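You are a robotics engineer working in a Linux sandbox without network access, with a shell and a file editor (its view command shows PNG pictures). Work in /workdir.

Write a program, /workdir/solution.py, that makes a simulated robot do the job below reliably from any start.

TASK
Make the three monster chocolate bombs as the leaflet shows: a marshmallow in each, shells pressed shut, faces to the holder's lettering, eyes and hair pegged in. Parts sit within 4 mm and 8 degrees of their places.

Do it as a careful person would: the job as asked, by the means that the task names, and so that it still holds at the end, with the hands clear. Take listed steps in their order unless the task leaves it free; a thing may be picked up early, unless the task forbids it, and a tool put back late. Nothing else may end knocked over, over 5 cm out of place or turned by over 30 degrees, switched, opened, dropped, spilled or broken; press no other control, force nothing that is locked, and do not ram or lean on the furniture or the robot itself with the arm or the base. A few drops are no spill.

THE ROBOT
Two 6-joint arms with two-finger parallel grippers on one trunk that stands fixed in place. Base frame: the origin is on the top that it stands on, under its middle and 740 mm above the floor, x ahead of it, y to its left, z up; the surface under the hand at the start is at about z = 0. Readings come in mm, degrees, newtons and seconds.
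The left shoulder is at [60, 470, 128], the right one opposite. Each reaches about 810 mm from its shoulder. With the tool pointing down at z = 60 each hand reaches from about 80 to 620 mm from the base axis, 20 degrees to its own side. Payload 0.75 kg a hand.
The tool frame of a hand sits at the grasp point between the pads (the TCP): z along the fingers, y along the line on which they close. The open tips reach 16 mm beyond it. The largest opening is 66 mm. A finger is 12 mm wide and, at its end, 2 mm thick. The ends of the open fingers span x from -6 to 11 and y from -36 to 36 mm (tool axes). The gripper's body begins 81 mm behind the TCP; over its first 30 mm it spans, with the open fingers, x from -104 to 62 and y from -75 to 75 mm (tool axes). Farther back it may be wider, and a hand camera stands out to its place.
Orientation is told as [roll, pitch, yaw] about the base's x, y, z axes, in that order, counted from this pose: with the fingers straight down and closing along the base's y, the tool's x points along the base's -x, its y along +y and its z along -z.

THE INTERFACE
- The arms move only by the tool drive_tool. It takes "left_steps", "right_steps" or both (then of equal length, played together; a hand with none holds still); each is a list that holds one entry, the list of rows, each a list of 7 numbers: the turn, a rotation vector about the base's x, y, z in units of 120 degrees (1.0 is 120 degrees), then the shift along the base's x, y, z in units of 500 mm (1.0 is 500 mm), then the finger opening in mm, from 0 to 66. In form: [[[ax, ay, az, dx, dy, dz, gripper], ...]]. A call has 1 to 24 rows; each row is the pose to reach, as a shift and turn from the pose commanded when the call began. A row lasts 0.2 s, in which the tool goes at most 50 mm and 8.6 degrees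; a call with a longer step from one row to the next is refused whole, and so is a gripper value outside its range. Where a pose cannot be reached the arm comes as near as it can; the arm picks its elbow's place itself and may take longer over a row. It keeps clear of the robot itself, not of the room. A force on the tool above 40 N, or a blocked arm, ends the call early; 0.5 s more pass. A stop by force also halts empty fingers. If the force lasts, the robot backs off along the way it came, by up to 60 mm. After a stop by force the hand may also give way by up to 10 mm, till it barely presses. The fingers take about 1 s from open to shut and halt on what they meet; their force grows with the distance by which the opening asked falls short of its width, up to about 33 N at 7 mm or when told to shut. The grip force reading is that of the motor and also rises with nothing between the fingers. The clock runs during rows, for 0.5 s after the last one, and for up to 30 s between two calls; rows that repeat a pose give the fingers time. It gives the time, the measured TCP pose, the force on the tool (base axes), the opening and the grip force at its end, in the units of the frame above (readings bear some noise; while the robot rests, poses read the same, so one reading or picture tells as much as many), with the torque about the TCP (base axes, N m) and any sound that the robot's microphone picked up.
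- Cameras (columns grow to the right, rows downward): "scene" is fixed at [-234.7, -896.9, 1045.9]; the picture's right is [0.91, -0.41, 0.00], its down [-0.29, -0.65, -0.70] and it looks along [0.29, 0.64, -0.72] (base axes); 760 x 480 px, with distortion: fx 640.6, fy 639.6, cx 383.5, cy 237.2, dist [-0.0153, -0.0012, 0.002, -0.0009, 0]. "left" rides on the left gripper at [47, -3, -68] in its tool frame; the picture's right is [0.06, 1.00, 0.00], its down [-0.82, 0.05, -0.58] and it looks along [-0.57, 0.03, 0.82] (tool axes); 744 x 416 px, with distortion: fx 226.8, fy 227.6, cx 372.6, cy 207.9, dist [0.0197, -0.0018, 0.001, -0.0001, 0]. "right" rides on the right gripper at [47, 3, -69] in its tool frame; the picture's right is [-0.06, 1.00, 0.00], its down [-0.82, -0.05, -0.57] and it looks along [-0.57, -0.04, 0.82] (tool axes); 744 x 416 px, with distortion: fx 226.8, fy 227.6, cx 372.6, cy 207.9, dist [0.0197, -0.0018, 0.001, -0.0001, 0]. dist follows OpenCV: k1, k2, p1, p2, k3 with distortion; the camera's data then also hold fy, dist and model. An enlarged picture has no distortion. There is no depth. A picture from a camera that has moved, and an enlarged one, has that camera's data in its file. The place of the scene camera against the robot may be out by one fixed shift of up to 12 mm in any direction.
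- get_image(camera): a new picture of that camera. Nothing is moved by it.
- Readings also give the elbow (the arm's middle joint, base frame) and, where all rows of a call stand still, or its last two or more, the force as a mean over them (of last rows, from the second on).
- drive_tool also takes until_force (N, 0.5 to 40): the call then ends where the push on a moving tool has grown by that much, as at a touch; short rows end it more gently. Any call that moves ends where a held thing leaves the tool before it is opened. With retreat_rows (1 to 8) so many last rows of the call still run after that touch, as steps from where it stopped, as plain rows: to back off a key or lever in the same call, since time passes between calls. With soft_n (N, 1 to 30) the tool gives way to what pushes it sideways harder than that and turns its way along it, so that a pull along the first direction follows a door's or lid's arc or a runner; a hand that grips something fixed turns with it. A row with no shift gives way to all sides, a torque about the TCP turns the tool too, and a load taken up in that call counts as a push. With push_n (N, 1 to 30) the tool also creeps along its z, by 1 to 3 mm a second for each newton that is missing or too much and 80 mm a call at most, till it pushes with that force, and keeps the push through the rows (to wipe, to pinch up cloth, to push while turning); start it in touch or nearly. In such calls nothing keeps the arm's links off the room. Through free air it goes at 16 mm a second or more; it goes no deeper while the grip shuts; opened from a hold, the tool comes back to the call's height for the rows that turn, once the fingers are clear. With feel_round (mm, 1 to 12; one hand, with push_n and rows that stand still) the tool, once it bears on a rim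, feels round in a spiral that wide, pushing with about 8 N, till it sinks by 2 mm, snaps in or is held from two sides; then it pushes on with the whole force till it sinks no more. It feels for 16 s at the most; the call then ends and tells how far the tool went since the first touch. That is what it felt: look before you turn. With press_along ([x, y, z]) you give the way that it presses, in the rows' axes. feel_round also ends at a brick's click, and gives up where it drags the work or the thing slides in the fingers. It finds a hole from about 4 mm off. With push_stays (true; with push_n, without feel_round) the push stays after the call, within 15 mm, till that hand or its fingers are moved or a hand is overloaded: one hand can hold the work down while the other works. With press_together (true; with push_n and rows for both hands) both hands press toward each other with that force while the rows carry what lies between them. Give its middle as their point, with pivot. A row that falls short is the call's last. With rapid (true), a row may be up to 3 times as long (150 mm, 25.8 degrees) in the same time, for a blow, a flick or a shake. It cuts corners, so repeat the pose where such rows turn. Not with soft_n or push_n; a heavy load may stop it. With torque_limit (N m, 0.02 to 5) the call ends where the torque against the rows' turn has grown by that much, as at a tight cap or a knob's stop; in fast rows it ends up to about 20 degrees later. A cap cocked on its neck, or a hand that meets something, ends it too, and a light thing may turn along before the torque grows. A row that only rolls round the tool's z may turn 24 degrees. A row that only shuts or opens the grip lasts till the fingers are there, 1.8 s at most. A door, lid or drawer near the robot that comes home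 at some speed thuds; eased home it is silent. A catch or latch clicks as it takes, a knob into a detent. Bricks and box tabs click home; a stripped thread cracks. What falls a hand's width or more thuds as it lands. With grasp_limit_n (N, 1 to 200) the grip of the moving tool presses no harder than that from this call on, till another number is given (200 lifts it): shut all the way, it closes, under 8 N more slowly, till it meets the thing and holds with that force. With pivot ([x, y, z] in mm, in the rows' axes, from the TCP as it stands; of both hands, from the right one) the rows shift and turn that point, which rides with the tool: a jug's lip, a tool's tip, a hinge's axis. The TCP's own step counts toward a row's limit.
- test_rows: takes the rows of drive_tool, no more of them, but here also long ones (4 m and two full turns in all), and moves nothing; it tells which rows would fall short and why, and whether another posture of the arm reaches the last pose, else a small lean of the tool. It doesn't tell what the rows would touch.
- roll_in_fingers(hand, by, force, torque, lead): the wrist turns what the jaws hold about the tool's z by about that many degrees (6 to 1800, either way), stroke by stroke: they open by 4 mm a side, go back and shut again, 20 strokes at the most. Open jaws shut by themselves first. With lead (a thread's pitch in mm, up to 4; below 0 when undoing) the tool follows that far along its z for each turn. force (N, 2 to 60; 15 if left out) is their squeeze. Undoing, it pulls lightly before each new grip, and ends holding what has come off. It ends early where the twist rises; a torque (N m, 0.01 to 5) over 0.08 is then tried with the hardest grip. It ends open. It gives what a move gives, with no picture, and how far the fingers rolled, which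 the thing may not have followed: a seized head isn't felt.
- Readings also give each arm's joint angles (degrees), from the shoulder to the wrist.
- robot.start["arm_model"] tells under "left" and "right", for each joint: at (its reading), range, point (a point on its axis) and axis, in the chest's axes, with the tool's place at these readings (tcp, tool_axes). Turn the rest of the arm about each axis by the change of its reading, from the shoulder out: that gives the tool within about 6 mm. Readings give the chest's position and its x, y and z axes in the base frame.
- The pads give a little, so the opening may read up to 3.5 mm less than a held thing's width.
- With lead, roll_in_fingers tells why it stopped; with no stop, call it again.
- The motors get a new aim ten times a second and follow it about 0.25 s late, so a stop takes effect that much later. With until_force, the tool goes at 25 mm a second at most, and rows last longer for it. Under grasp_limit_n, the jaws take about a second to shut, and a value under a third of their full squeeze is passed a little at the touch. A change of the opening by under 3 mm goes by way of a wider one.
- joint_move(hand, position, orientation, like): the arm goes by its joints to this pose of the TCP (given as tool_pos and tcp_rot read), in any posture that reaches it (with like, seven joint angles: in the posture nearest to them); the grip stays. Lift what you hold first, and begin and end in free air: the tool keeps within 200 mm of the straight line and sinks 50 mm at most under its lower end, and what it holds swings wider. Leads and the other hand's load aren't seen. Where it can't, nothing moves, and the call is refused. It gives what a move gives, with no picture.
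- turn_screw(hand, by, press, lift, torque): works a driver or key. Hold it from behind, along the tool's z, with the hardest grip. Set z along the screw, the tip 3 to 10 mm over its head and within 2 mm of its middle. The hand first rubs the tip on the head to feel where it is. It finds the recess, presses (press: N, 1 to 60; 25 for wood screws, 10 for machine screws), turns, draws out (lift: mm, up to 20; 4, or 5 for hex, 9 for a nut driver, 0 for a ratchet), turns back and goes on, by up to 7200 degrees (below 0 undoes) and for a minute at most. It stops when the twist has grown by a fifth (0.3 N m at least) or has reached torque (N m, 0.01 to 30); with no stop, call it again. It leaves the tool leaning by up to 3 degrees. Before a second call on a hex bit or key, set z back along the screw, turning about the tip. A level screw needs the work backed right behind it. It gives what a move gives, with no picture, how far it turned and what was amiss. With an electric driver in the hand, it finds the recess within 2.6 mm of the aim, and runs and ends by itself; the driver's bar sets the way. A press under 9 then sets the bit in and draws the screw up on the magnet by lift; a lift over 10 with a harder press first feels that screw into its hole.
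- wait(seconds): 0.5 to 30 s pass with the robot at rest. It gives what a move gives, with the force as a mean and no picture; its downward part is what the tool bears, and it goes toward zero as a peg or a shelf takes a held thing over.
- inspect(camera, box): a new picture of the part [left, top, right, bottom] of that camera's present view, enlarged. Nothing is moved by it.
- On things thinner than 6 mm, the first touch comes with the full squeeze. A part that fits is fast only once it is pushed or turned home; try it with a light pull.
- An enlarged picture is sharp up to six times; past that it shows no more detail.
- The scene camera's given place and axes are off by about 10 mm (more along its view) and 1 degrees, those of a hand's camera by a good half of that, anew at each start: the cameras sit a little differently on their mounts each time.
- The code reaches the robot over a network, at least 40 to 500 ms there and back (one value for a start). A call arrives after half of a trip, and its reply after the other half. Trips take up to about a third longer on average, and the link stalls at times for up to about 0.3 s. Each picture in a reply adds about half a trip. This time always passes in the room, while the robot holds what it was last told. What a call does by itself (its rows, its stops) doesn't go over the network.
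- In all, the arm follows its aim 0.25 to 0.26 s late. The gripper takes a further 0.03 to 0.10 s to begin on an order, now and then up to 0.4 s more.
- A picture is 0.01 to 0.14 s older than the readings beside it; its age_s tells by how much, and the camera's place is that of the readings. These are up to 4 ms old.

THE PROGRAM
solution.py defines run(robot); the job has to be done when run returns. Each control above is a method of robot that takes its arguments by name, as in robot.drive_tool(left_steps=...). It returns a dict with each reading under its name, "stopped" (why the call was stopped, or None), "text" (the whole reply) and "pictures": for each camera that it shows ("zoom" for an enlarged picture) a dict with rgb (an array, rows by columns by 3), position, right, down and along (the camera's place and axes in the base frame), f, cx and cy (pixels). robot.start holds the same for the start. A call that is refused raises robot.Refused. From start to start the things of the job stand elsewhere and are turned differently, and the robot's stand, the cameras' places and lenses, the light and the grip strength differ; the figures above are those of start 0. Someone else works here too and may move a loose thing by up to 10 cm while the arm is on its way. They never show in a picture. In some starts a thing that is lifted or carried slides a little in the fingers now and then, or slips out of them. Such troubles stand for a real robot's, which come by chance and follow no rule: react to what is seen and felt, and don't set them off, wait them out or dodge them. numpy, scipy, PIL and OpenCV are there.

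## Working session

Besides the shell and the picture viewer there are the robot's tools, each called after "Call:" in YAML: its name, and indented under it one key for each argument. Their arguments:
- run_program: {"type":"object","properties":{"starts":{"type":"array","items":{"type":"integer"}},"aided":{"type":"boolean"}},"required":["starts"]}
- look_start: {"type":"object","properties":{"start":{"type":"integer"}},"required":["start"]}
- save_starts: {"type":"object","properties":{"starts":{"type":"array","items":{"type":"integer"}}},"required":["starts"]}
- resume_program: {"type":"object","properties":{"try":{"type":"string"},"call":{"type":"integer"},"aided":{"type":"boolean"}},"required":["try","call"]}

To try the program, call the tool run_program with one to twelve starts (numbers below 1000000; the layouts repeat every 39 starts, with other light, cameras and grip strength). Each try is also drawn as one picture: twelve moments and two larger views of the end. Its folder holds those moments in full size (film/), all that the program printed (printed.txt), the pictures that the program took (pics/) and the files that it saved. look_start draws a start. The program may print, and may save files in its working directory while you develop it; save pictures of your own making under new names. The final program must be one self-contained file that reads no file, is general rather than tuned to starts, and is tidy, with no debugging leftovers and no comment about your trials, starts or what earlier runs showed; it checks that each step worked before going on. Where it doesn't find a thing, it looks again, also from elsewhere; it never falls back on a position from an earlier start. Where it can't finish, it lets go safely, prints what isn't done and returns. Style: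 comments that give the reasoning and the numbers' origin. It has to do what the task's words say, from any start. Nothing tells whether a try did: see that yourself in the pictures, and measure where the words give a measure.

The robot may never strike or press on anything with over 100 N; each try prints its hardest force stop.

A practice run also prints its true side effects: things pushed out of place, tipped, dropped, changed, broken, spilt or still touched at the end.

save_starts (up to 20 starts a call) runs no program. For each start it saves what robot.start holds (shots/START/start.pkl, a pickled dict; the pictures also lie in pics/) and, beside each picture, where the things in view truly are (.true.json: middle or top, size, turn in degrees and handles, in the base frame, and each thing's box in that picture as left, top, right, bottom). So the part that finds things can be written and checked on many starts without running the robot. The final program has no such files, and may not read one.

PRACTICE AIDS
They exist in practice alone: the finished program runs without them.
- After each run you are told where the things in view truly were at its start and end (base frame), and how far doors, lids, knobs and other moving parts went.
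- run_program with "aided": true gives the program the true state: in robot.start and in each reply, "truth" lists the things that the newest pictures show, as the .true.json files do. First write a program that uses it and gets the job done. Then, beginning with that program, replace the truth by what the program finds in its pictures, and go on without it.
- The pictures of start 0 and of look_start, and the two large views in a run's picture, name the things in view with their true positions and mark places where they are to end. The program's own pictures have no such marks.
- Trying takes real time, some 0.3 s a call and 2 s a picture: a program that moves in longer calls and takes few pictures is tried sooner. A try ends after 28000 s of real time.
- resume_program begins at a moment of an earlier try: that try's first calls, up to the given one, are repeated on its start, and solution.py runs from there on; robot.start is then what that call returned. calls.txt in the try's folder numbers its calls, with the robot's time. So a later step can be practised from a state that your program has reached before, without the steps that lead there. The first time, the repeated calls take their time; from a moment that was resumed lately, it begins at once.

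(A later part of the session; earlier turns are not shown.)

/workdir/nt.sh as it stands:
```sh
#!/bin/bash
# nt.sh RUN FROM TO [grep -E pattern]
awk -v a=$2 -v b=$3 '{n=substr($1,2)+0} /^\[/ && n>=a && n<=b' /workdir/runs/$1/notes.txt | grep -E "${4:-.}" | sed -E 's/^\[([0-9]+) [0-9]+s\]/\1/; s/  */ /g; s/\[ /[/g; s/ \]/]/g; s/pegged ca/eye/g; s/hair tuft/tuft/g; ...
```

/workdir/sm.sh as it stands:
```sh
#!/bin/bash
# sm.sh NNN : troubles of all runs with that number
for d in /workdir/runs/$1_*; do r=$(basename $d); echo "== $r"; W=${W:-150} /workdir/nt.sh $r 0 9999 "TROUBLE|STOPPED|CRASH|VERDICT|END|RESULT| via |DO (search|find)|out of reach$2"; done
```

Call:
run_program:
  starts: [93,94,95,96,97,98,100,103,104,109]
  aided: true

```text
start 93: the program ran to its end; ended at 1324 s after 616 calls; force stops 0; side effects: none; picture: runs/038_start93/film.png
truly, at the start (base frame, mm): case holder middle [290.0, 8.0, 26.0], turned -90.0 degrees; green bottom shell middle [216.0, 288.0, 24.0], turned -122.0 degrees; large marshmallow middle [202.0, -83.0, 22.0], turned 112.0 degrees; pegged candy eye middle [413.0, -307.0, 21.0], turned -175.0 degrees; pegged candy eye middle [337.0, -411.0, 9.0], turned -147.0 degrees; hair tuft middle [475.0, -308.0, 12.0], turned -46.0 degrees; orange bottom shell middle [203.0, 198.0, 24.0], turned -62.0 degrees; large marshmallow middle [436.0, -144.0, 22.0], turned 93.0 degrees; pegged candy eye middle [382.0, -376.0, 21.0], turned 124.0 degrees; pegged candy eye middle [170.0, 31.0, 21.0], turned -145.0 degrees; hair tuft middle [455.0, -110.0, 24.0], turned 69.0 degrees; purple bottom shell middle [399.0, -12.0, 24.0], turned -131.0 degrees; large marshmallow middle [269.0, -400.0, 11.0], turned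 1.0 degrees; pegged candy eye middle [188.0, -341.0, 21.0], turned 28.0 degrees; pegged candy eye middle [463.0, -260.0, 21.0], turned -83.0 degrees; hair tuft middle [156.0, -29.0, 24.0], turned 29.0 degrees
truly, at the end (base frame, mm): case holder middle [290.0, 8.0, 26.0], turned -90.0 degrees; green bottom shell middle [291.0, 93.0, 38.0], turned -102.0 degrees; pegged candy eye middle [286.0, -2.0, 78.0], turned 152.0 degrees; pegged candy eye middle [284.0, -66.0, 78.0], turned 180.0 degrees; hair tuft middle [303.0, 7.0, 81.0], turned -56.0 degrees; orange bottom shell middle [289.0, 7.0, 38.0], turned -59.0 degrees; pegged candy eye middle [285.0, -85.0, 78.0], turned -109.0 degrees; pegged candy eye middle [287.0, 84.0, 78.0], turned -112.0 degrees; hair tuft middle [302.0, -76.0, 81.0], turned -95.0 degrees; purple bottom shell middle [289.0, -75.0, 38.0], turned -132.0 degrees; pegged candy eye middle [286.0, 103.0, 78.0], turned -34.0 degrees; pegged candy eye middle [285.0, 16.0, 78.0], turned -95.0 degrees; hair tuft middle [304.0, 93.0, 81.0], turned -35.0 degrees; green face shell middle [291.0, 93.0, 60.0], turned -89.0 degrees; orange face shell middle [289.0, 7.0, 60.0], turned -89.0 degrees; purple face shell middle [289.0, -76.0, 60.0], turned -89.0 degrees
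All three bombs are made.
VERDICT off (2.3, 'eye') tilt 0 yaws [1, 2, 1] unseen 3 troubles 1

start 94: the program ran to its end; ended at 1362 s after 699 calls; force stops 0; side effects: none; picture: runs/038_start94/film.png
truly, at the start (base frame, mm): case holder middle [290.0, 8.0, 26.0], turned -90.0 degrees; green bottom shell middle [400.0, -97.0, 24.0], turned -58.0 degrees; large marshmallow middle [397.0, -377.0, 22.0], turned -163.0 degrees; pegged candy eye middle [370.0, -244.0, 21.0], turned -124.0 degrees; pegged candy eye middle [357.0, -351.0, 21.0], turned 139.0 degrees; hair tuft middle [176.0, -63.0, 24.0], turned 50.0 degrees; orange bottom shell middle [105.0, 244.0, 12.0], turned 102.0 degrees; large marshmallow middle [439.0, -362.0, 22.0], turned 140.0 degrees; pegged candy eye middle [112.0, -63.0, 9.0], turned 11.0 degrees; pegged candy eye middle [213.0, 30.0, 21.0], turned 110.0 degrees; hair tuft middle [143.0, -150.0, 24.0], turned 161.0 degrees; purple bottom shell middle [141.0, 150.0, 24.0], turned -161.0 degrees; large marshmallow middle [454.0, -160.0, 22.0], turned 178.0 degrees; pegged candy eye middle [404.0, -271.0, 21.0], turned -143.0 degrees; pegged candy eye middle [97.0, -11.0, 9.0], turned 45.0 degrees; hair tuft middle [200.0, -320.0, 24.0], turned -153.0 degrees
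truly, at the end (base frame, mm): case holder middle [290.0, 8.0, 26.0], turned -90.0 degrees; green bottom shell middle [290.0, 93.0, 38.0], turned -56.0 degrees; pegged candy eye middle [287.0, -85.0, 78.0], turned -73.0 degrees; pegged candy eye middle [285.0, 18.0, 78.0], turned 140.0 degrees; hair tuft middle [302.0, 9.0, 81.0], turned 45.0 degrees; orange bottom shell middle [289.0, 9.0, 38.0], turned 102.0 degrees; pegged candy eye middle [285.0, 102.0, 78.0], turned -41.0 degrees; pegged candy eye middle [286.0, 84.0, 78.0], turned 165.0 degrees; hair tuft middle [303.0, 93.0, 81.0], turned 93.0 degrees; purple bottom shell middle [291.0, -76.0, 38.0], turned -124.0 degrees; pegged candy eye middle [285.0, -1.0, 78.0], turned -102.0 degrees; pegged candy eye middle [287.0, -66.0, 78.0], turned 16.0 degrees; hair tuft middle [304.0, -76.0, 81.0], turned -88.0 degrees; green face shell middle [290.0, 93.0, 60.0], turned -90.0 degrees; orange face shell middle [289.0, 9.0, 60.0], turned -90.0 degrees; purple face shell middle [291.0, -76.0, 60.0], turned -91.0 degrees
All three bombs are made.
VERDICT off (2.0, 'eye') tilt 0 yaws [2, 1, -1] unseen 3 troubles 1

start 95: the program ran to its end; ended at 1355 s after 762 calls; force stops 0; side effects: none; picture: runs/038_start95/film.png
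truly, at the start (base frame, mm): case holder middle [312.0, 16.0, 26.0], turned -78.0 degrees; green bottom shell middle [106.0, 163.0, 12.0], turned 0.0 degrees; large marshmallow middle [263.0, -153.0, 22.0], turned -129.0 degrees; pegged candy eye middle [174.0, -89.0, 21.0], turned -23.0 degrees; pegged candy eye middle [122.0, 87.0, 9.0], turned 49.0 degrees; hair tuft middle [234.0, -323.0, 24.0], turned -68.0 degrees; orange bottom shell middle [432.0, 314.0, 24.0], turned -4.0 degrees; large marshmallow middle [189.0, -126.0, 22.0], turned -138.0 degrees; pegged candy eye middle [372.0, -281.0, 21.0], turned 33.0 degrees; pegged candy eye middle [317.0, -150.0, 21.0], turned 140.0 degrees; hair tuft middle [421.0, -265.0, 24.0], turned -141.0 degrees; purple bottom shell middle [183.0, -8.0, 24.0], turned 11.0 degrees; large marshmallow middle [169.0, -333.0, 22.0], turned -164.0 degrees; pegged candy eye middle [279.0, -332.0, 21.0], turned 14.0 degrees; pegged candy eye middle [399.0, -323.0, 21.0], turned -38.0 degrees; hair tuft middle [121.0, -239.0, 12.0], turned -141.0 degrees
truly, at the end (base frame, mm): case holder middle [312.0, 16.0, 26.0], turned -78.0 degrees; green bottom shell middle [293.0, 100.0, 38.0], turned -3.0 degrees; pegged candy eye middle [287.0, 109.0, 78.0], turned 50.0 degrees; pegged candy eye middle [291.0, 90.0, 78.0], turned 133.0 degrees; hair tuft middle [326.0, 20.0, 81.0], turned -156.0 degrees; orange bottom shell middle [313.0, 17.0, 38.0], turned -5.0 degrees; pegged candy eye middle [323.0, -59.0, 78.0], turned 74.0 degrees; pegged candy eye middle [307.0, 25.0, 78.0], turned 120.0 degrees; hair tuft middle [341.0, -65.0, 81.0], turned 110.0 degrees; purple bottom shell middle [328.0, -67.0, 38.0], turned 3.0 degrees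; pegged candy eye middle [311.0, 7.0, 78.0], turned -2.0 degrees; pegged candy eye middle [327.0, -78.0, 78.0], turned -84.0 degrees; hair tuft middle [307.0, 102.0, 81.0], turned 127.0 degrees; green face shell middle [293.0, 100.0, 60.0], turned -79.0 degrees; orange face shell middle [313.0, 17.0, 60.0], turned -79.0 degrees; purple face shell middle [328.0, -67.0, 60.0], turned -77.0 degrees
All three bombs are made.
VERDICT off (1.9, 'eye') tilt 0 yaws [-2, 1, 0] unseen 3 troubles 1

start 96: the program ran to its end; ended at 1546 s after 799 calls; force stops 0; side effects: none; picture: runs/038_start96/film.png
truly, at the start (base frame, mm): case holder middle [290.0, 8.0, 26.0], turned -90.0 degrees; large marshmallow middle [412.0, -102.0, 22.0], turned 30.0 degrees; pegged candy eye middle [239.0, -155.0, 21.0], turned -117.0 degrees; pegged candy eye middle [444.0, -367.0, 21.0], turned 159.0 degrees; hair tuft middle [402.0, -260.0, 19.0], turned -103.0 degrees; large marshmallow middle [146.0, -333.0, 22.0], turned -146.0 degrees; pegged candy eye middle [370.0, -251.0, 21.0], turned 78.0 degrees; hair tuft middle [304.0, -371.0, 24.0], turned 124.0 degrees; purple bottom shell middle [400.0, 42.0, 24.0], turned -33.0 degrees; large marshmallow middle [485.0, -254.0, 11.0], turned -90.0 degrees; pegged candy eye middle [372.0, -372.0, 21.0], turned -55.0 degrees; pegged candy eye middle [290.0, -318.0, 21.0], turned 25.0 degrees; hair tuft middle [423.0, -278.0, 24.0], turned 22.0 degrees; green face shell middle [285.0, 237.0, 29.0], turned -144.0 degrees; orange face shell middle [295.0, 386.0, 29.0], turned 20.0 degrees; purple face shell middle [379.0, 214.0, 29.0], turned 179.0 degrees
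truly, at the end (base frame, mm): case holder middle [290.0, 8.0, 26.0], turned -90.0 degrees; green bottom shell middle [290.0, 93.0, 38.0], turned -11.0 degrees; pegged candy eye middle [287.0, -85.0, 78.0], turned 115.0 degrees; pegged candy eye middle [285.0, -1.0, 78.0], turned -151.0 degrees; hair tuft middle [304.0, 93.0, 81.0], turned 159.0 degrees; orange bottom shell middle [289.0, 9.0, 38.0], turned 12.0 degrees; pegged candy eye middle [287.0, -67.0, 78.0], turned -108.0 degrees; pegged candy eye middle [286.0, 102.0, 78.0], turned -31.0 degrees; hair tuft middle [302.0, 9.0, 81.0], turned 176.0 degrees; purple bottom shell middle [291.0, -76.0, 38.0], turned -63.0 degrees; pegged candy eye middle [284.0, 18.0, 78.0], turned -19.0 degrees; pegged candy eye middle [286.0, 83.0, 78.0], turned 9.0 degrees; hair tuft middle [304.0, -76.0, 81.0], turned 96.0 degrees; green face shell middle [290.0, 93.0, 60.0], turned -90.0 degrees; orange face shell middle [289.0, 9.0, 60.0], turned -89.0 degrees; purple face shell middle [291.0, -76.0, 60.0], turned -92.0 degrees
All three bombs are made.
VERDICT off (2.0, 'eye') tilt 0 yaws [1, 2, 0] unseen 3 troubles 3

start 97: the program ran to its end; ended at 1210 s after 656 calls; force stops 0; side effects: none; picture: runs/038_start97/film.png
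truly, at the start (base frame, mm): case holder middle [290.0, 8.0, 26.0], turned -90.0 degrees; green bottom shell middle [183.0, 32.0, 24.0], turned 125.0 degrees; large marshmallow middle [179.0, -30.0, 22.0], turned -91.0 degrees; pegged candy eye middle [375.0, -78.0, 21.0], turned 8.0 degrees; pegged candy eye middle [441.0, -303.0, 21.0], turned -54.0 degrees; hair tuft middle [392.0, -315.0, 24.0], turned -33.0 degrees; orange bottom shell middle [124.0, 214.0, 18.0], turned 168.0 degrees; large marshmallow middle [301.0, -401.0, 11.0], turned 0.0 degrees; pegged candy eye middle [216.0, -141.0, 21.0], turned -166.0 degrees; pegged candy eye middle [464.0, -243.0, 21.0], turned 34.0 degrees; hair tuft middle [252.0, -331.0, 24.0], turned -50.0 degrees; purple bottom shell middle [390.0, 377.0, 24.0], turned -85.0 degrees; large marshmallow middle [489.0, -317.0, 10.0], turned 37.0 degrees; pegged candy eye middle [392.0, 17.0, 21.0], turned -137.0 degrees; hair tuft middle [430.0, -240.0, 24.0], turned -26.0 degrees; green face shell middle [436.0, 78.0, 29.0], turned 105.0 degrees
truly, at the end (base frame, mm): case holder middle [290.0, 8.0, 26.0], turned -90.0 degrees; green bottom shell middle [289.0, 93.0, 38.0], turned 128.0 degrees; pegged candy eye middle [284.0, -2.0, 78.0], turned 59.0 degrees; pegged candy eye middle [284.0, -87.0, 78.0], turned -55.0 degrees; hair tuft middle [302.0, 7.0, 81.0], turned -176.0 degrees; orange bottom shell middle [288.0, 8.0, 38.0], turned 165.0 degrees; pegged candy eye middle [285.0, -68.0, 78.0], turned 147.0 degrees; pegged candy eye middle [284.0, 17.0, 78.0], turned 51.0 degrees; hair tuft middle [303.0, 93.0, 81.0], turned 3.0 degrees; purple bottom shell middle [288.0, -78.0, 38.0], turned 159.0 degrees;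 pegged candy eye middle [285.0, 102.0, 78.0], turned 175.0 degrees; pegged candy eye middle [286.0, 83.0, 78.0], turned 2.0 degrees; hair tuft middle [302.0, -79.0, 81.0], turned 82.0 degrees; green face shell middle [289.0, 93.0, 60.0], turned -88.0 degrees; orange face shell middle [288.0, 8.0, 60.0], turned -90.0 degrees; purple face shell middle [288.0, -78.0, 60.0], turned -92.0 degrees
All three bombs are made.
VERDICT off (2.3, 'tuft') tilt 0 yaws [2, -1, -4] unseen 3 troubles 1

start 98: the program ran to its end; ended at 1222 s after 617 calls; force stops 0; side effects: none; picture: runs/038_start98/film.png
truly, at the start (base frame, mm): case holder middle [290.0, 8.0, 26.0], turned -90.0 degrees; green bottom shell middle [408.0, 89.0, 24.0], turned -30.0 degrees; large marshmallow middle [227.0, -323.0, 22.0], turned -115.0 degrees; pegged candy eye middle [317.0, -438.0, 9.0], turned 19.0 degrees; pegged candy eye middle [146.0, -320.0, 21.0], turned -4.0 degrees; hair tuft middle [488.0, -327.0, 12.0], turned -46.0 degrees; orange bottom shell middle [421.0, -81.0, 24.0], turned -155.0 degrees; large marshmallow middle [201.0, -41.0, 22.0], turned 10.0 degrees; pegged candy eye middle [431.0, -286.0, 21.0], turned -96.0 degrees; pegged candy eye middle [389.0, -239.0, 21.0], turned 32.0 degrees; hair tuft middle [227.0, -362.0, 24.0], turned 14.0 degrees; purple bottom shell middle [123.0, 114.0, 18.0], turned -158.0 degrees; large marshmallow middle [394.0, -336.0, 22.0], turned -139.0 degrees; pegged candy eye middle [180.0, -344.0, 21.0], turned 135.0 degrees; pegged candy eye middle [179.0, -167.0, 21.0], turned -39.0 degrees; hair tuft middle [155.0, -111.0, 24.0], turned 132.0 degrees
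truly, at the end (base frame, mm): case holder middle [290.0, 8.0, 26.0], turned -90.0 degrees; green bottom shell middle [289.0, 92.0, 38.0], turned -32.0 degrees; pegged candy eye middle [286.0, -88.0, 78.0], turned -99.0 degrees; pegged candy eye middle [285.0, 101.0, 78.0], turned -90.0 degrees; hair tuft middle [303.0, 7.0, 81.0], turned 75.0 degrees; orange bottom shell middle [290.0, 8.0, 38.0], turned -157.0 degrees; pegged candy eye middle [286.0, -2.0, 78.0], turned -153.0 degrees; pegged candy eye middle [286.0, 17.0, 78.0], turned 41.0 degrees; hair tuft middle [303.0, -78.0, 81.0], turned 11.0 degrees; purple bottom shell middle [290.0, -78.0, 38.0], turned -87.0 degrees; pegged candy eye middle [285.0, 82.0, 78.0], turned 44.0 degrees; pegged candy eye middle [286.0, -69.0, 78.0], turned -89.0 degrees; hair tuft middle [302.0, 92.0, 81.0], turned 76.0 degrees; green face shell middle [289.0, 92.0, 60.0], turned -89.0 degrees; orange face shell middle [290.0, 8.0, 60.0], turned -90.0 degrees; purple face shell middle [290.0, -78.0, 60.0], turned -89.0 degrees
All three bombs are made.
VERDICT off (1.7, 'eye') tilt 0 yaws [1, -1, 1] unseen 3 troubles 0

start 100: the program ran to its end; ended at 1238 s after 628 calls; force stops 0; side effects: none; picture: runs/038_start100/film.png
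truly, at the start (base frame, mm): case holder middle [290.0, 8.0, 26.0], turned -90.0 degrees; green bottom shell middle [436.0, -80.0, 24.0], turned 174.0 degrees; large marshmallow middle [445.0, -198.0, 22.0], turned 37.0 degrees; pegged candy eye middle [445.0, -329.0, 21.0], turned 149.0 degrees; pegged candy eye middle [432.0, -294.0, 21.0], turned 14.0 degrees; hair tuft middle [360.0, -319.0, 24.0], turned 75.0 degrees; orange bottom shell middle [254.0, 409.0, 18.0], turned 93.0 degrees; large marshmallow middle [487.0, -252.0, 10.0], turned 106.0 degrees; pegged candy eye middle [387.0, -218.0, 21.0], turned 117.0 degrees; pegged candy eye middle [117.0, -122.0, 9.0], turned 81.0 degrees; hair tuft middle [116.0, -11.0, 12.0], turned -131.0 degrees; purple bottom shell middle [402.0, 32.0, 24.0], turned -38.0 degrees; large marshmallow middle [437.0, -381.0, 22.0], turned -128.0 degrees; pegged candy eye middle [200.0, -145.0, 21.0], turned -93.0 degrees; pegged candy eye middle [173.0, -346.0, 21.0], turned -156.0 degrees; hair tuft middle [212.0, -313.0, 24.0], turned -64.0 degrees
truly, at the end (base frame, mm): case holder middle [290.0, 7.0, 26.0], turned -90.0 degrees; green bottom shell middle [288.0, 93.0, 38.0], turned -179.0 degrees; pegged candy eye middle [285.0, -88.0, 78.0], turned 168.0 degrees; pegged candy eye middle [284.0, -70.0, 78.0], turned -50.0 degrees; hair tuft middle [302.0, -78.0, 81.0], turned 137.0 degrees; orange bottom shell middle [289.0, 6.0, 38.0], turned 60.0 degrees; pegged candy eye middle [285.0, -3.0, 78.0], turned 53.0 degrees; pegged candy eye middle [284.0, 102.0, 78.0], turned 74.0 degrees; hair tuft middle [302.0, 94.0, 81.0], turned -79.0 degrees; purple bottom shell middle [288.0, -79.0, 38.0], turned -81.0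 degrees; pegged candy eye middle [284.0, 15.0, 78.0], turned -101.0 degrees; pegged candy eye middle [285.0, 83.0, 78.0], turned 135.0 degrees; hair tuft middle [302.0, 6.0, 81.0], turned -137.0 degrees; green face shell middle [288.0, 93.0, 60.0], turned -87.0 degrees; orange face shell middle [289.0, 6.0, 60.0], turned -88.0 degrees; purple face shell middle [288.0, -79.0, 60.0], turned -88.0 degrees
All three bombs are made.
VERDICT off (86.0, 'marsh') tilt 0 yaws [4, 2, 3] unseen 0 troubles 1

start 103: the program ran to its end; ended at 1213 s after 673 calls; force stops 0; side effects: none; picture: runs/038_start103/film.png
truly, at the start (base frame, mm): case holder middle [290.0, 8.0, 26.0], turned -90.0 degrees; green bottom shell middle [106.0, 232.0, 12.0], turned -11.0 degrees; large marshmallow middle [147.0, -134.0, 22.0], turned 23.0 degrees; pegged candy eye middle [371.0, -136.0, 21.0], turned -162.0 degrees; pegged candy eye middle [374.0, -417.0, 9.0], turned -92.0 degrees; hair tuft middle [361.0, -291.0, 24.0], turned -137.0 degrees; orange bottom shell middle [400.0, -24.0, 24.0], turned 131.0 degrees; large marshmallow middle [240.0, -367.0, 22.0], turned 56.0 degrees; pegged candy eye middle [175.0, -209.0, 21.0], turned -110.0 degrees; pegged candy eye middle [436.0, -139.0, 21.0], turned -134.0 degrees; hair tuft middle [377.0, -336.0, 24.0], turned -121.0 degrees; purple bottom shell middle [464.0, 277.0, 24.0], turned -22.0 degrees; large marshmallow middle [159.0, -266.0, 22.0], turned -104.0 degrees; pegged candy eye middle [388.0, 69.0, 21.0], turned -157.0 degrees; pegged candy eye middle [213.0, -21.0, 21.0], turned -167.0 degrees; hair tuft middle [451.0, -307.0, 24.0], turned 31.0 degrees
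truly, at the end (base frame, mm): case holder middle [290.0, 8.0, 26.0], turned -90.0 degrees; green bottom shell middle [289.0, 94.0, 38.0], turned -10.0 degrees; pegged candy eye middle [285.0, -85.0, 78.0], turned 111.0 degrees; pegged candy eye middle [285.0, -67.0, 78.0], turned -154.0 degrees; hair tuft middle [304.0, 7.0, 81.0], turned -86.0 degrees; orange bottom shell middle [290.0, 7.0, 38.0], turned 134.0 degrees; pegged candy eye middle [287.0, 17.0, 78.0], turned -103.0 degrees; pegged candy eye middle [286.0, -2.0, 78.0], turned 102.0 degrees; hair tuft middle [303.0, -76.0, 81.0], turned 153.0 degrees; purple bottom shell middle [289.0, -76.0, 38.0], turned -104.0 degrees; pegged candy eye middle [284.0, 103.0, 78.0], turned 178.0 degrees; pegged candy eye middle [285.0, 84.0, 78.0], turned -163.0 degrees; hair tuft middle [302.0, 94.0, 81.0], turned -65.0 degrees; green face shell middle [289.0, 94.0, 60.0], turned -90.0 degrees; orange face shell middle [290.0, 7.0, 60.0], turned -90.0 degrees; purple face shell middle [289.0, -76.0, 60.0], turned -89.0 degrees
All three bombs are made.
VERDICT off (1.8, 'eye') tilt 0 yaws [2, -2, 0] unseen 3 troubles 0

start 104: the program ran to its end; ended at 1375 s after 661 calls; force stops 0; side effects: none; picture: runs/038_start104/film.png
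truly, at the start (base frame, mm): case holder middle [290.0, 8.0, 26.0], turned -90.0 degrees; green bottom shell middle [364.0, 389.0, 24.0], turned 81.0 degrees; large marshmallow middle [393.0, 3.0, 22.0], turned -22.0 degrees; pegged candy eye middle [123.0, 79.0, 9.0], turned -90.0 degrees; pegged candy eye middle [369.0, -314.0, 21.0], turned -139.0 degrees; hair tuft middle [434.0, 28.0, 24.0], turned 159.0 degrees; orange bottom shell middle [105.0, 228.0, 12.0], turned -137.0 degrees; large marshmallow middle [204.0, -377.0, 22.0], turned 176.0 degrees; pegged candy eye middle [430.0, -33.0, 21.0], turned -156.0 degrees; pegged candy eye middle [427.0, -102.0, 21.0], turned 114.0 degrees; hair tuft middle [224.0, -156.0, 19.0], turned -1.0 degrees; purple bottom shell middle [364.0, 238.0, 24.0], turned 4.0 degrees; large marshmallow middle [445.0, -328.0, 22.0], turned 42.0 degrees; pegged candy eye middle [288.0, -147.0, 21.0], turned 165.0 degrees; pegged candy eye middle [412.0, -147.0, 21.0], turned -151.0 degrees; hair tuft middle [109.0, -199.0, 12.0], turned 80.0 degrees
truly, at the end (base frame, mm): case holder middle [290.0, 8.0, 26.0], turned -90.0 degrees; green bottom shell middle [291.0, 92.0, 38.0], turned 75.0 degrees; pegged candy eye middle [286.0, 83.0, 78.0], turned -24.0 degrees; pegged candy eye middle [286.0, -3.0, 78.0], turned 16.0 degrees; hair tuft middle [304.0, 91.0, 81.0], turned -3.0 degrees; orange bottom shell middle [290.0, 7.0, 38.0], turned -133.0 degrees; pegged candy eye middle [287.0, 101.0, 78.0], turned -161.0 degrees; pegged candy eye middle [286.0, 16.0, 78.0], turned 158.0 degrees; hair tuft middle [305.0, -78.0, 81.0], turned 22.0 degrees; purple bottom shell middle [291.0, -77.0, 38.0], turned -10.0 degrees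; pegged candy eye middle [288.0, -67.0, 78.0], turned -118.0 degrees; pegged candy eye middle [287.0, -86.0, 78.0], turned -155.0 degrees; hair tuft middle [304.0, 6.0, 81.0], turned -122.0 degrees; green face shell middle [291.0, 92.0, 60.0], turned -91.0 degrees; orange face shell middle [290.0, 7.0, 60.0], turned -91.0 degrees; purple face shell middle [291.0, -77.0, 60.0], turned -91.0 degrees
All three bombs are made.
VERDICT off (2.4, 'eye') tilt 0 yaws [-3, -1, -4] unseen 3 troubles 1

start 109: the program ran to its end; ended at 1374 s after 607 calls; force stops 0; side effects: none; picture: runs/038_start109/film.png
truly, at the start (base frame, mm): case holder middle [290.0, 8.0, 26.0], turned -90.0 degrees; green bottom shell middle [414.0, 9.0, 24.0], turned 22.0 degrees; large marshmallow middle [421.0, 80.0, 22.0], turned -78.0 degrees; pegged candy eye middle [476.0, -307.0, 9.0], turned -50.0 degrees; pegged candy eye middle [392.0, -121.0, 21.0], turned 15.0 degrees; orange bottom shell middle [166.0, 63.0, 24.0], turned 6.0 degrees; large marshmallow middle [219.0, -324.0, 22.0], turned -100.0 degrees; pegged candy eye middle [460.0, -157.0, 21.0], turned -94.0 degrees; pegged candy eye middle [368.0, -79.0, 21.0], turned 43.0 degrees; hair tuft middle [96.0, -288.0, 12.0], turned 79.0 degrees; purple bottom shell middle [476.0, 293.0, 18.0], turned -14.0 degrees; large marshmallow middle [287.0, -406.0, 11.0], turned 2.0 degrees; pegged candy eye middle [150.0, -121.0, 21.0], turned 94.0 degrees; pegged candy eye middle [115.0, -19.0, 9.0], turned -128.0 degrees; hair tuft middle [155.0, -238.0, 24.0], turned -38.0 degrees; green face shell middle [241.0, 218.0, 29.0], turned 32.0 degrees
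truly, at the end (base frame, mm): case holder middle [290.0, 8.0, 26.0], turned -90.0 degrees; green bottom shell middle [289.0, 94.0, 38.0], turned 19.0 degrees; pegged candy eye middle [287.0, -87.0, 78.0], turned 30.0 degrees; pegged candy eye middle [286.0, -3.0, 78.0], turned -56.0 degrees; hair tuft middle [304.0, -78.0, 81.0], turned 69.0 degrees; orange bottom shell middle [290.0, 6.0, 38.0], turned 4.0 degrees; pegged candy eye middle [286.0, 16.0, 78.0], turned -158.0 degrees; pegged candy eye middle [287.0, -68.0, 78.0], turned 8.0 degrees; hair tuft middle [303.0, 94.0, 81.0], turned 10.0 degrees; purple bottom shell middle [290.0, -78.0, 38.0], turned -34.0 degrees; pegged candy eye middle [285.0, 84.0, 78.0], turned 94.0 degrees; pegged candy eye middle [285.0, 103.0, 78.0], turned -154.0 degrees; hair tuft middle [303.0, 6.0, 81.0], turned 35.0 degrees; green face shell middle [289.0, 94.0, 60.0], turned -91.0 degrees; orange face shell middle [290.0, 6.0, 60.0], turned -91.0 degrees; purple face shell middle [290.0, -78.0, 60.0], turned -90.0 degrees
All three bombs are made.
VERDICT off (2.0, 'tuft') tilt 0 yaws [1, -1, -1] unseen 3 troubles 0
```

```bash
cd /workdir && W=170 ./sm.sh 038 "|DO square" | grep -v -E "END|RESULT|VERDICT|DO find_slab"
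```

```text
== 038_start100
251 TROUBLE the gF is no longer where it was
== 038_start103
179 DO search_seats
184 DO search_all
516 PLAN eye [373 -418 8] tilt 180 cost 16.4 right lean 45 via [423.3 -333.9 19.4] tilt 90.0@-90 yaw -90 2.3s
558 PLAN tuft [450 -309 23] tilt 0 cost 15.4 right lean 52 via [173.8 -78.2 19.4] tilt 90.0@90 yaw 90 6.1s
== 038_start104
455 PLAN eye [280 -149 21] tilt 180 cost 13.8 right lean 45 via [418.6 -336.4 19.4] tilt 90.0@-90 yaw -90 2.1s
533 TROUBLE the tuft is not in the fingers as it was
603 PLAN tuft [219 -157 20] tilt 88 cost 8.5 right lean 2 via [418.6 -333.6 19.4] tilt 90.0@-90 yaw -90 2.7s
== 038_start109
471 PLAN tuft [103 -284 11] tilt 180 cost 14.9 left lean 52 via [428.4 351 19.3] tilt 90.0@90 yaw 90 6.1s
== 038_start93
136 TROUBLE the gB is no longer where it was
476 PLAN eye [331 -410 9] tilt 180 cost 14.1 right lean 45 via [419.1 -335.9 19.4] tilt 90.0@-90 yaw -90 2.8s
== 038_start94
471 PLAN eye [373 -243 21] tilt 180 cost 12.5 right lean 45 via [426.2 -349.8 19.4] tilt 90.0@90 yaw 90 2.8s
512 PLAN eye [97 -10 10] tilt 123 cost 8.1 left lean 18 via [425.7 350.2 19.4] tilt 90.0@90 yaw 90 2.7s
611 TROUBLE the tuft is no longer where it was
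627 PLAN tuft [300 -318 19] tilt 93 cost 0.1 right lean 3 via [414.9 -341.3 19.3] tilt 90.0@0 yaw 0 4.3s
== 038_start95
467 PLAN eye [368 -280 22] tilt 180 cost 11.3 right lean 45 via [421.1 -349.3 19.4] tilt 90.0@90 yaw 90 2.3s
569 DO search_seats
574 DO search_all
610 PLAN tuft [418 -201 23] tilt 180 cost 18.9 right lean 52 via [421.1 -329.5 19.3] tilt 90.0@-90 yaw -90 3.0s
628 PLAN tuft [422 -341 18] tilt 90 cost 15.7 right lean 0 via [421.1 -329.5 19.3] tilt 90.0@-90 yaw -90 2.8s
644 PLAN tuft [416 -342 17] tilt 90 cost 16 right lean 0 via [421.1 -329.5 19.3] tilt 90.0@-90 yaw -90 2.8s
660 PLAN tuft [421 -342 18] tilt 90 cost 15.6 right lean 0 via [421.1 -329.5 19.3] tilt 90.0@-90 yaw -90 2.7s
685 TROUBLE a place is out of the right arm's reach
== 038_start96
227 PLAN mm [482 -251 11] tilt 90 cost 7.4 right lean 38 via [171.8 -91.4 12] tilt 0.0@0 yaw 0 2.6s
379 PLAN eye [369 -251 21] tilt 180 cost 14.7 right lean 45 via [171.9 -124.9 19.4] tilt 90.0@90 yaw 90 9.7s
436 TROUBLE the eye is not in the fingers as it was
533 TROUBLE the eye does not go in
619 PLAN eye [82 -184 8] tilt 125 cost 8.9 right lean 13 via [423.1 -331.7 19.4] tilt 90.0@-90 yaw -90 3.0s
622 TROUBLE the eye is no longer where it was
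641 PLAN eye [83 -185 9] tilt 180 cost 12.8 left lean 45 via [419.5 351.3 19.4] tilt 90.0@90 yaw 90 3.1s
691 PLAN tuft [399 -259 20] tilt 90 cost 10.6 right lean 0 via [171.7 -77.7 19.4] tilt 90.0@90 yaw 90 5.8s
== 038_start97
141 TROUBLE the gB is no longer where it was
509 PLAN tuft [255 -331 25] tilt 0 cost 12.3 right lean 52 via [186.4 -49.9 19.3] tilt 90.0@135 yaw 135 4.0s
== 038_start98
427 PLAN eye [305 -442 10] tilt 180 cost 11.4 right lean 45 via [414.7 -355.7 19.4] tilt 90.0@90 yaw 90 3.0s
470 PLAN eye [171 -169 20] tilt 180 cost 13.6 right lean 45 via [414.7 -338.7 19.4] tilt 90.0@-90 yaw -90 2.4s
```

```bash
cd /workdir && f() { W=220 ./nt.sh $1 $2 $3 "${4:-.}" | grep -v -E "truth *$" | cut -c1-190; echo; }; f 038_start95 79 150 "id dark|spots" | tail -12; f 038_start95 560 700 | grep -v -E "truth|spots" ; f 038_start103 79 230 "id |spots|>" | tail -32 | cut -c1-150
```

```text
134 id dark [117 -238 9] 1 tuft/0:0.70 tuft/87:0.53 tuft/56:0.41
134 spots dark[418 -264]0.98 dark[448 341]0.56 dark[328 397]0.53 dark[125 138]0.49 white[172 534]0.26
137 id dark [449 341 21] 1 tuft/47:0.28 tuft/180:0.25 tuft/84:0.16
139 id dark [449 341 21] 2 tuft/84:0.21 tuft/52:0.16 tuft/180:0.16
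139 spots dark[418 -264]0.98 dark[448 341]0.56 dark[328 397]0.53 dark[125 138]0.49 white[172 534]0.26
141 id dark [328 397 14] 1 tuft/49:0.22 tuft/88:0.13 tuft/180:0.13
143 id dark [328 397 14] 2 tuft/51:0.21 tuft/86:0.15 tuft/180:0.14
143 spots dark[418 -264]0.98 dark[448 341]0.56 dark[328 397]0.53 dark[125 138]0.49 white[172 534]0.26
146 id dark [125 138 9] 1 tuft/83:0.33 tuft/46:0.32 tuft/180:0.30
149 id dark [125 138 9] 2 tuft/91:0.20 tuft/44:0.19 tuft/180:0.14
149 spots dark[418 -264]0.98 dark[448 341]0.56 dark[328 397]0.53 dark[125 138]0.49 white[172 534]0.26

562 covered tuft True
562 DO find_slab
569 slab 0.84 moved [-0.7 0.4 0 -0 -0 0.1]
569 DO search_seats
571 id dark [337 -63 82] 1 tuft/89:0.35 tuft/47:0.33 tuft/44:0.32
574 id dark [337 -63 82] 2 tuft/52:0.27 tuft/44:0.26 tuft/0:0.24
574 DO search_all
610 id dark [417 -202 21] 1 tuft/180:0.77 tuft/88:0.53 tuft/50:0.45
610 -> tuft [417.6 -200.9 23.4] tilt 179.9@-165 yaw 179
610 PLAN tuft [418 -201 23] tilt 180 cost 18.9 right lean 52 via [421.1 -329.5 19.3] tilt 90.0@-90 yaw -90 3.0s
612 follow tuft 0.81 ok moved [-0.1 0.7 -0.6 -0.3 0.1 0] [417.5 -200.2 34] tilt 179.7@-107 yaw 179
615 descend 3 miss [-0 0.2 -0.4] rot 0.1 F [1 0 2]
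616 grip 13.4
620 hold tuft 0.76 ok gap 13.5 moved [-0.2 -0.2 -0.1 -0.7 -0.1 0.1] [422.7 -295.5 45.1] tilt 88.7@-90 yaw 179
624 descend 4 miss [0.9 0.3 1.1] rot 0.7 F [2 0 -0]
628 follow tuft 0.62 ok moved [1 0.2 -1.8 -0.3 0 0.5] [422.1 -329.3 17.5] tilt 89.7@-89 yaw -91
628 PLAN tuft [422 -341 18] tilt 90 cost 15.7 right lean 0 via [421.1 -329.5 19.3] tilt 90.0@-90 yaw -90 2.8s
630 follow tuft 0.79 ok moved [0.1 1.2 -0.5 0.4 0 -0.4] [422.2 -328.1 17.1] tilt 90.4@-90 yaw 93
633 descend 3 miss [-0.3 0.7 0.2] rot 0.2 F [1 0 2]
634 grip 13.5
637 hold tuft 0.81 ok gap 13.5 moved [-0.3 -0.5 0.1 1.7 -0.1 1.1] [422.1 -313.3 46.3] tilt 92.0@-89 yaw 88
640 descend 3 miss [-0.4 -0.5 -0.3] rot 0.2 F [-0 0 1]
644 follow tuft 0.82 ok moved [-4.8 -0.9 -2 0.4 0 -1.6] [416.3 -330.4 17.4] tilt 90.4@-92 yaw 92
644 PLAN tuft [416 -342 17] tilt 90 cost 16 right lean 0 via [421.1 -329.5 19.3] tilt 90.0@-90 yaw -90 2.8s
646 follow tuft 0.8 ok moved [0.2 0.1 -0.4 0.3 0 -0.1] [416.6 -330.3 16.9] tilt 90.3@-92 yaw 96
649 descend 3 miss [-0 0 0.3] rot 0.4 F [0 -1 2]
650 grip 13.5
653 hold tuft 0.83 ok gap 13.5 moved [-0.2 -0.2 0.3 1.8 -0 -0] [420.3 -314.4 48.1] tilt 92.0@-90 yaw 86
656 descend 3 miss [0.1 0.6 0.4] rot 0.8 F [1 0 2]
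660 follow tuft 0.74 ok moved [-0.2 -1 -1.5 0.4 0 -0.4] [420.9 -330.4 17.8] tilt 90.4@-90 yaw 91
660 PLAN tuft [421 -342 18] tilt 90 cost 15.6 right lean 0 via [421.1 -329.5 19.3] tilt 90.0@-90 yaw -90 2.7s
663 follow tuft 0.75 ok moved [0.4 -1.2 0.5 -0.2 0 0.4] [421.3 -331.7 18.2] tilt 89.8@-90 yaw -100
666 descend 3 miss [0.4 -0.7 0.2] rot 1.7 F [1 -1 2]
667 grip 13.6
670 hold tuft 0.79 ok gap 13.6 moved [0.3 1 -0.5 -0.3 -0 -0.3] [422.5 -345.2 46.4] tilt 89.5@-90 yaw -36
673 descend 3 miss [0.2 0.8 0.7] rot 0.1 F [1 0 1]
677 follow tuft 0.8 ok moved [-3.6 -1.3 -0.5 -0.1 0 -1.2] [417.5 -330.8 18.8] tilt 89.9@-91 yaw -108
677 PLAN tuft [417 -342 19] tilt 90 cost 12.2 right lean 52 to goal [336.8 -62.5 68.5] tilt 0.7@43 yaw -161 2.8s
680 follow tuft 0.7 ok moved [0.1 1.2 -0.9 -0.2 -0 0.9] [417.5 -329.6 17.9] tilt 89.8@-90 yaw -90
683 descend 3 miss [0.7 -0.2 -0.2] rot 0.8 F [-1 0 3]
684 grip 13.5
685 TROUBLE a place is out of the right arm's reach
685 DO put_back
686 grip 13.5
692 descend 4 miss [-0.4 0.8 -0.7] rot 0.6 F [-4 1 1]
696 id dark [417 -341 20] 1 tuft/52:0.61 tuft/88:0.52 tuft/180:0.36
698 id dark [417 -341 20] 2 tuft/90:0.66 tuft/53:0.36 tuft/180:0.25
698 -> tuft [417.7 -342.8 19.8] tilt 89.9@-90 yaw -1
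698 PLAN tuft [418 -343 20] tilt 90 cost 12.8 right lean 52 to goal [336.8 -62.5 68.5] tilt 0.7@43 yaw -161 2.6s
700 follow tuft 0.69 ok moved [-0.3 1.1 -1.8 -0.2 -0 1.5] [417.4 -330.5 18] tilt 89.8@-89 yaw -1

110 -> mm [146.6 -133.2 21.2] tilt 0.1@-56 yaw -1
112 id white [239 -366 21] 1 mm/0:0.81 mm/102:0.75 eye/119:0.41
114 id white [239 -366 21] 2 mm/0:0.92 mm/92:0.47 eye/134:0.30
114 -> mm [238.5 -367.6 21.9] tilt 0.3@124 yaw 0
116 id dark [360 -292 21] 1 tuft/0:0.66 tuft/180:0.50 tuft/64:0.49
116 -> tuft [360.7 -291.4 23.5] tilt 0.2@-48 yaw 4
118 id dark [376 -337 21] 1 tuft/0:0.70 tuft/70:0.57 tuft/87:0.54
120 id dark [376 -337 21] 2 tuft/0:0.71 tuft/180:0.57 tuft/47:0.33
120 -> tuft [375.5 -336.3 24.4] tilt 0.3@-89 yaw 5
122 id dark [450 -308 21] 1 tuft/0:0.75 tuft/88:0.46 tuft/180:0.43
122 -> tuft [449.9 -308.8 23.5] tilt 0.2@-116 yaw -11
124 id white [437 -139 21] 1 eye/0:0.89 eye/77:0.84 eye/121:0.78
126 id white [437 -139 21] 2 eye/0:0.89 eye/117:0.53 eye/92:0.34
126 -> eye [434.7 -138.5 21] tilt 0.2@7 yaw 3
128 id white [372 -416 9] 1 eye/180:0.91 eye/126:0.67 eye/0:0.52
128 -> eye [373.4 -418.1 8.3] tilt 179.9@-5 yaw -175
131 id p [488 276 9] 1 pB/7:0.57 pB/32:0.47 pB/11:0.38
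133 id p [488 276 9] 2 pB/8:0.33 pB/8:0.31 pB/11:0.26
133 spots p[488 276]0.47 p[440 284]0.24 dark[443 293]0.59 dark[214 402]0.57 dark[361 401]0.52 dark[186 411]0.44 dark[525 -201]0.43 dark[466 307]0.42 w
135 id p [440 284 21] 1 pB/11:0.35 pB/9:0.32 pB/20:0.29
137 id p [440 284 21] 2 pB/10:0.43 pB/19:0.33 pB/12:0.23
137 spots p[488 276]0.47 p[440 284]0.24 dark[443 293]0.59 dark[214 402]0.57 dark[361 401]0.52 dark[186 411]0.44 dark[525 -201]0.43 dark[466 307]0.42 w
181 id p [289 -77 35] 1 pB/37:0.08 pB/4:0.06 pB/18:0.04
184 id p [289 -77 35] 2 pB/34:0.05 pB/16:0.04 pB/6:0.04
218 spots p[488 278]0.42 p[440 268]0.22 dark[585 154]0.81 dark[361 402]0.59 dark[447 298]0.56 dark[217 400]0.53 dark[299 396]0.45 dark[188 409]0.44 da
221 id p [488 278 9] 1 pB/8:0.58 pB^/159:0.65 pB/10:0.39
223 id p [488 278 9] 2 pB/4:0.34 pB/7:0.32 pB/9:0.32
223 spots p[488 278]0.42 p[440 268]0.22 dark[585 154]0.81 dark[361 402]0.59 dark[447 298]0.56 dark[217 400]0.53 dark[299 396]0.45 dark[188 409]0.44 da
225 id p [441 268 21] 1 pB/0:0.78 pB/22:0.30
225 -> pB [463.4 277.3 24.3] tilt 0.3@109 yaw 14
225 spots dark[585 154]0.81 dark[479 305]0.62 dark[361 402]0.59 dark[217 400]0.53 dark[299 396]0.45 dark[188 409]0.44 dark[287 -124]0.43 white[24 -195
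```

```bash
cd /workdir && ls && wc -l src/*.py && df -h . && ls runs | tail -15
```

```text
bench13.pkl
body.py
dl.py
e1.py
e2.py
e3.py
e4.py
ed.py
exp
fake.py
fing.py
hits.pkl
hold.py
hold2.py
hold3.py
holds.pkl
kin.py
lib0.py
lib1.py
lv.py
mk.sh
nt.sh
pics
resume.txt
runs
sheet.py
shots
show.py
sm.sh
solution.py
src
src_016
src_019
src_023
src_027
src_028
src_032
src_034
src_038
st2.py
start0
stats.py
t1.py
t10.py
t11.py
t12.py
t13.py
t14.py
t15.py
t16.py
t17.py
t18.py
t19.py
t2.py
t20.py
t21.py
t22.py
t23.py
t24.py
t25.py
t26.py
t27.py
t28.py
t29.py
t3.py
t30.py
t31.py
t32.py
t33.py
t34.py
t35.py
t36.py
t37.py
t38.py
t39.py
t4.py
t40.py
t41.py
t42.py
t43.py
t44.py
t45.py
t46.py
t47.py
t48.py
t49.py
t5.py
t50.py
t51.py
t52.py
t53.py
t54.py
t55.py
t56.py
t57.py
t58.py
t59.py
t6.py
t60.py
t61.py
t62.py
t63.py
t64.py
t65.npy
t65.py
t66.py
t67.py
t68.py
t69.py
t7.py
t70.py
t71.py
t72.py
t73.py
t74.py
t75.py
t76.py
t77.py
t78.py
t79.py
t8.py
t80.py
t81.py
t82.py
t83.py
t84.py
t85.py
t9.py
v
vis0.py
   112 src/a_geom.py
   267 src/b_arm.py
   233 src/c_view.py
   174 src/d_shapes.py
   120 src/dev_log.py
   159 src/e_calib.py
    75 src/f_world.py
   209 src/g_find.py
   238 src/h_plan.py
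   210 src/i_scout.py
   547 src/j_job.py
  2344 total
Filesystem      Size  Used Avail Use% Mounted on
/dev/vda        252G  8.3G   73G  11% /
034_start91
034_start92
035_start79
036_start91
037_start91
038_start100
038_start103
038_start104
038_start109
038_start93
038_start94
038_start95
038_start96
038_start97
038_start98
```

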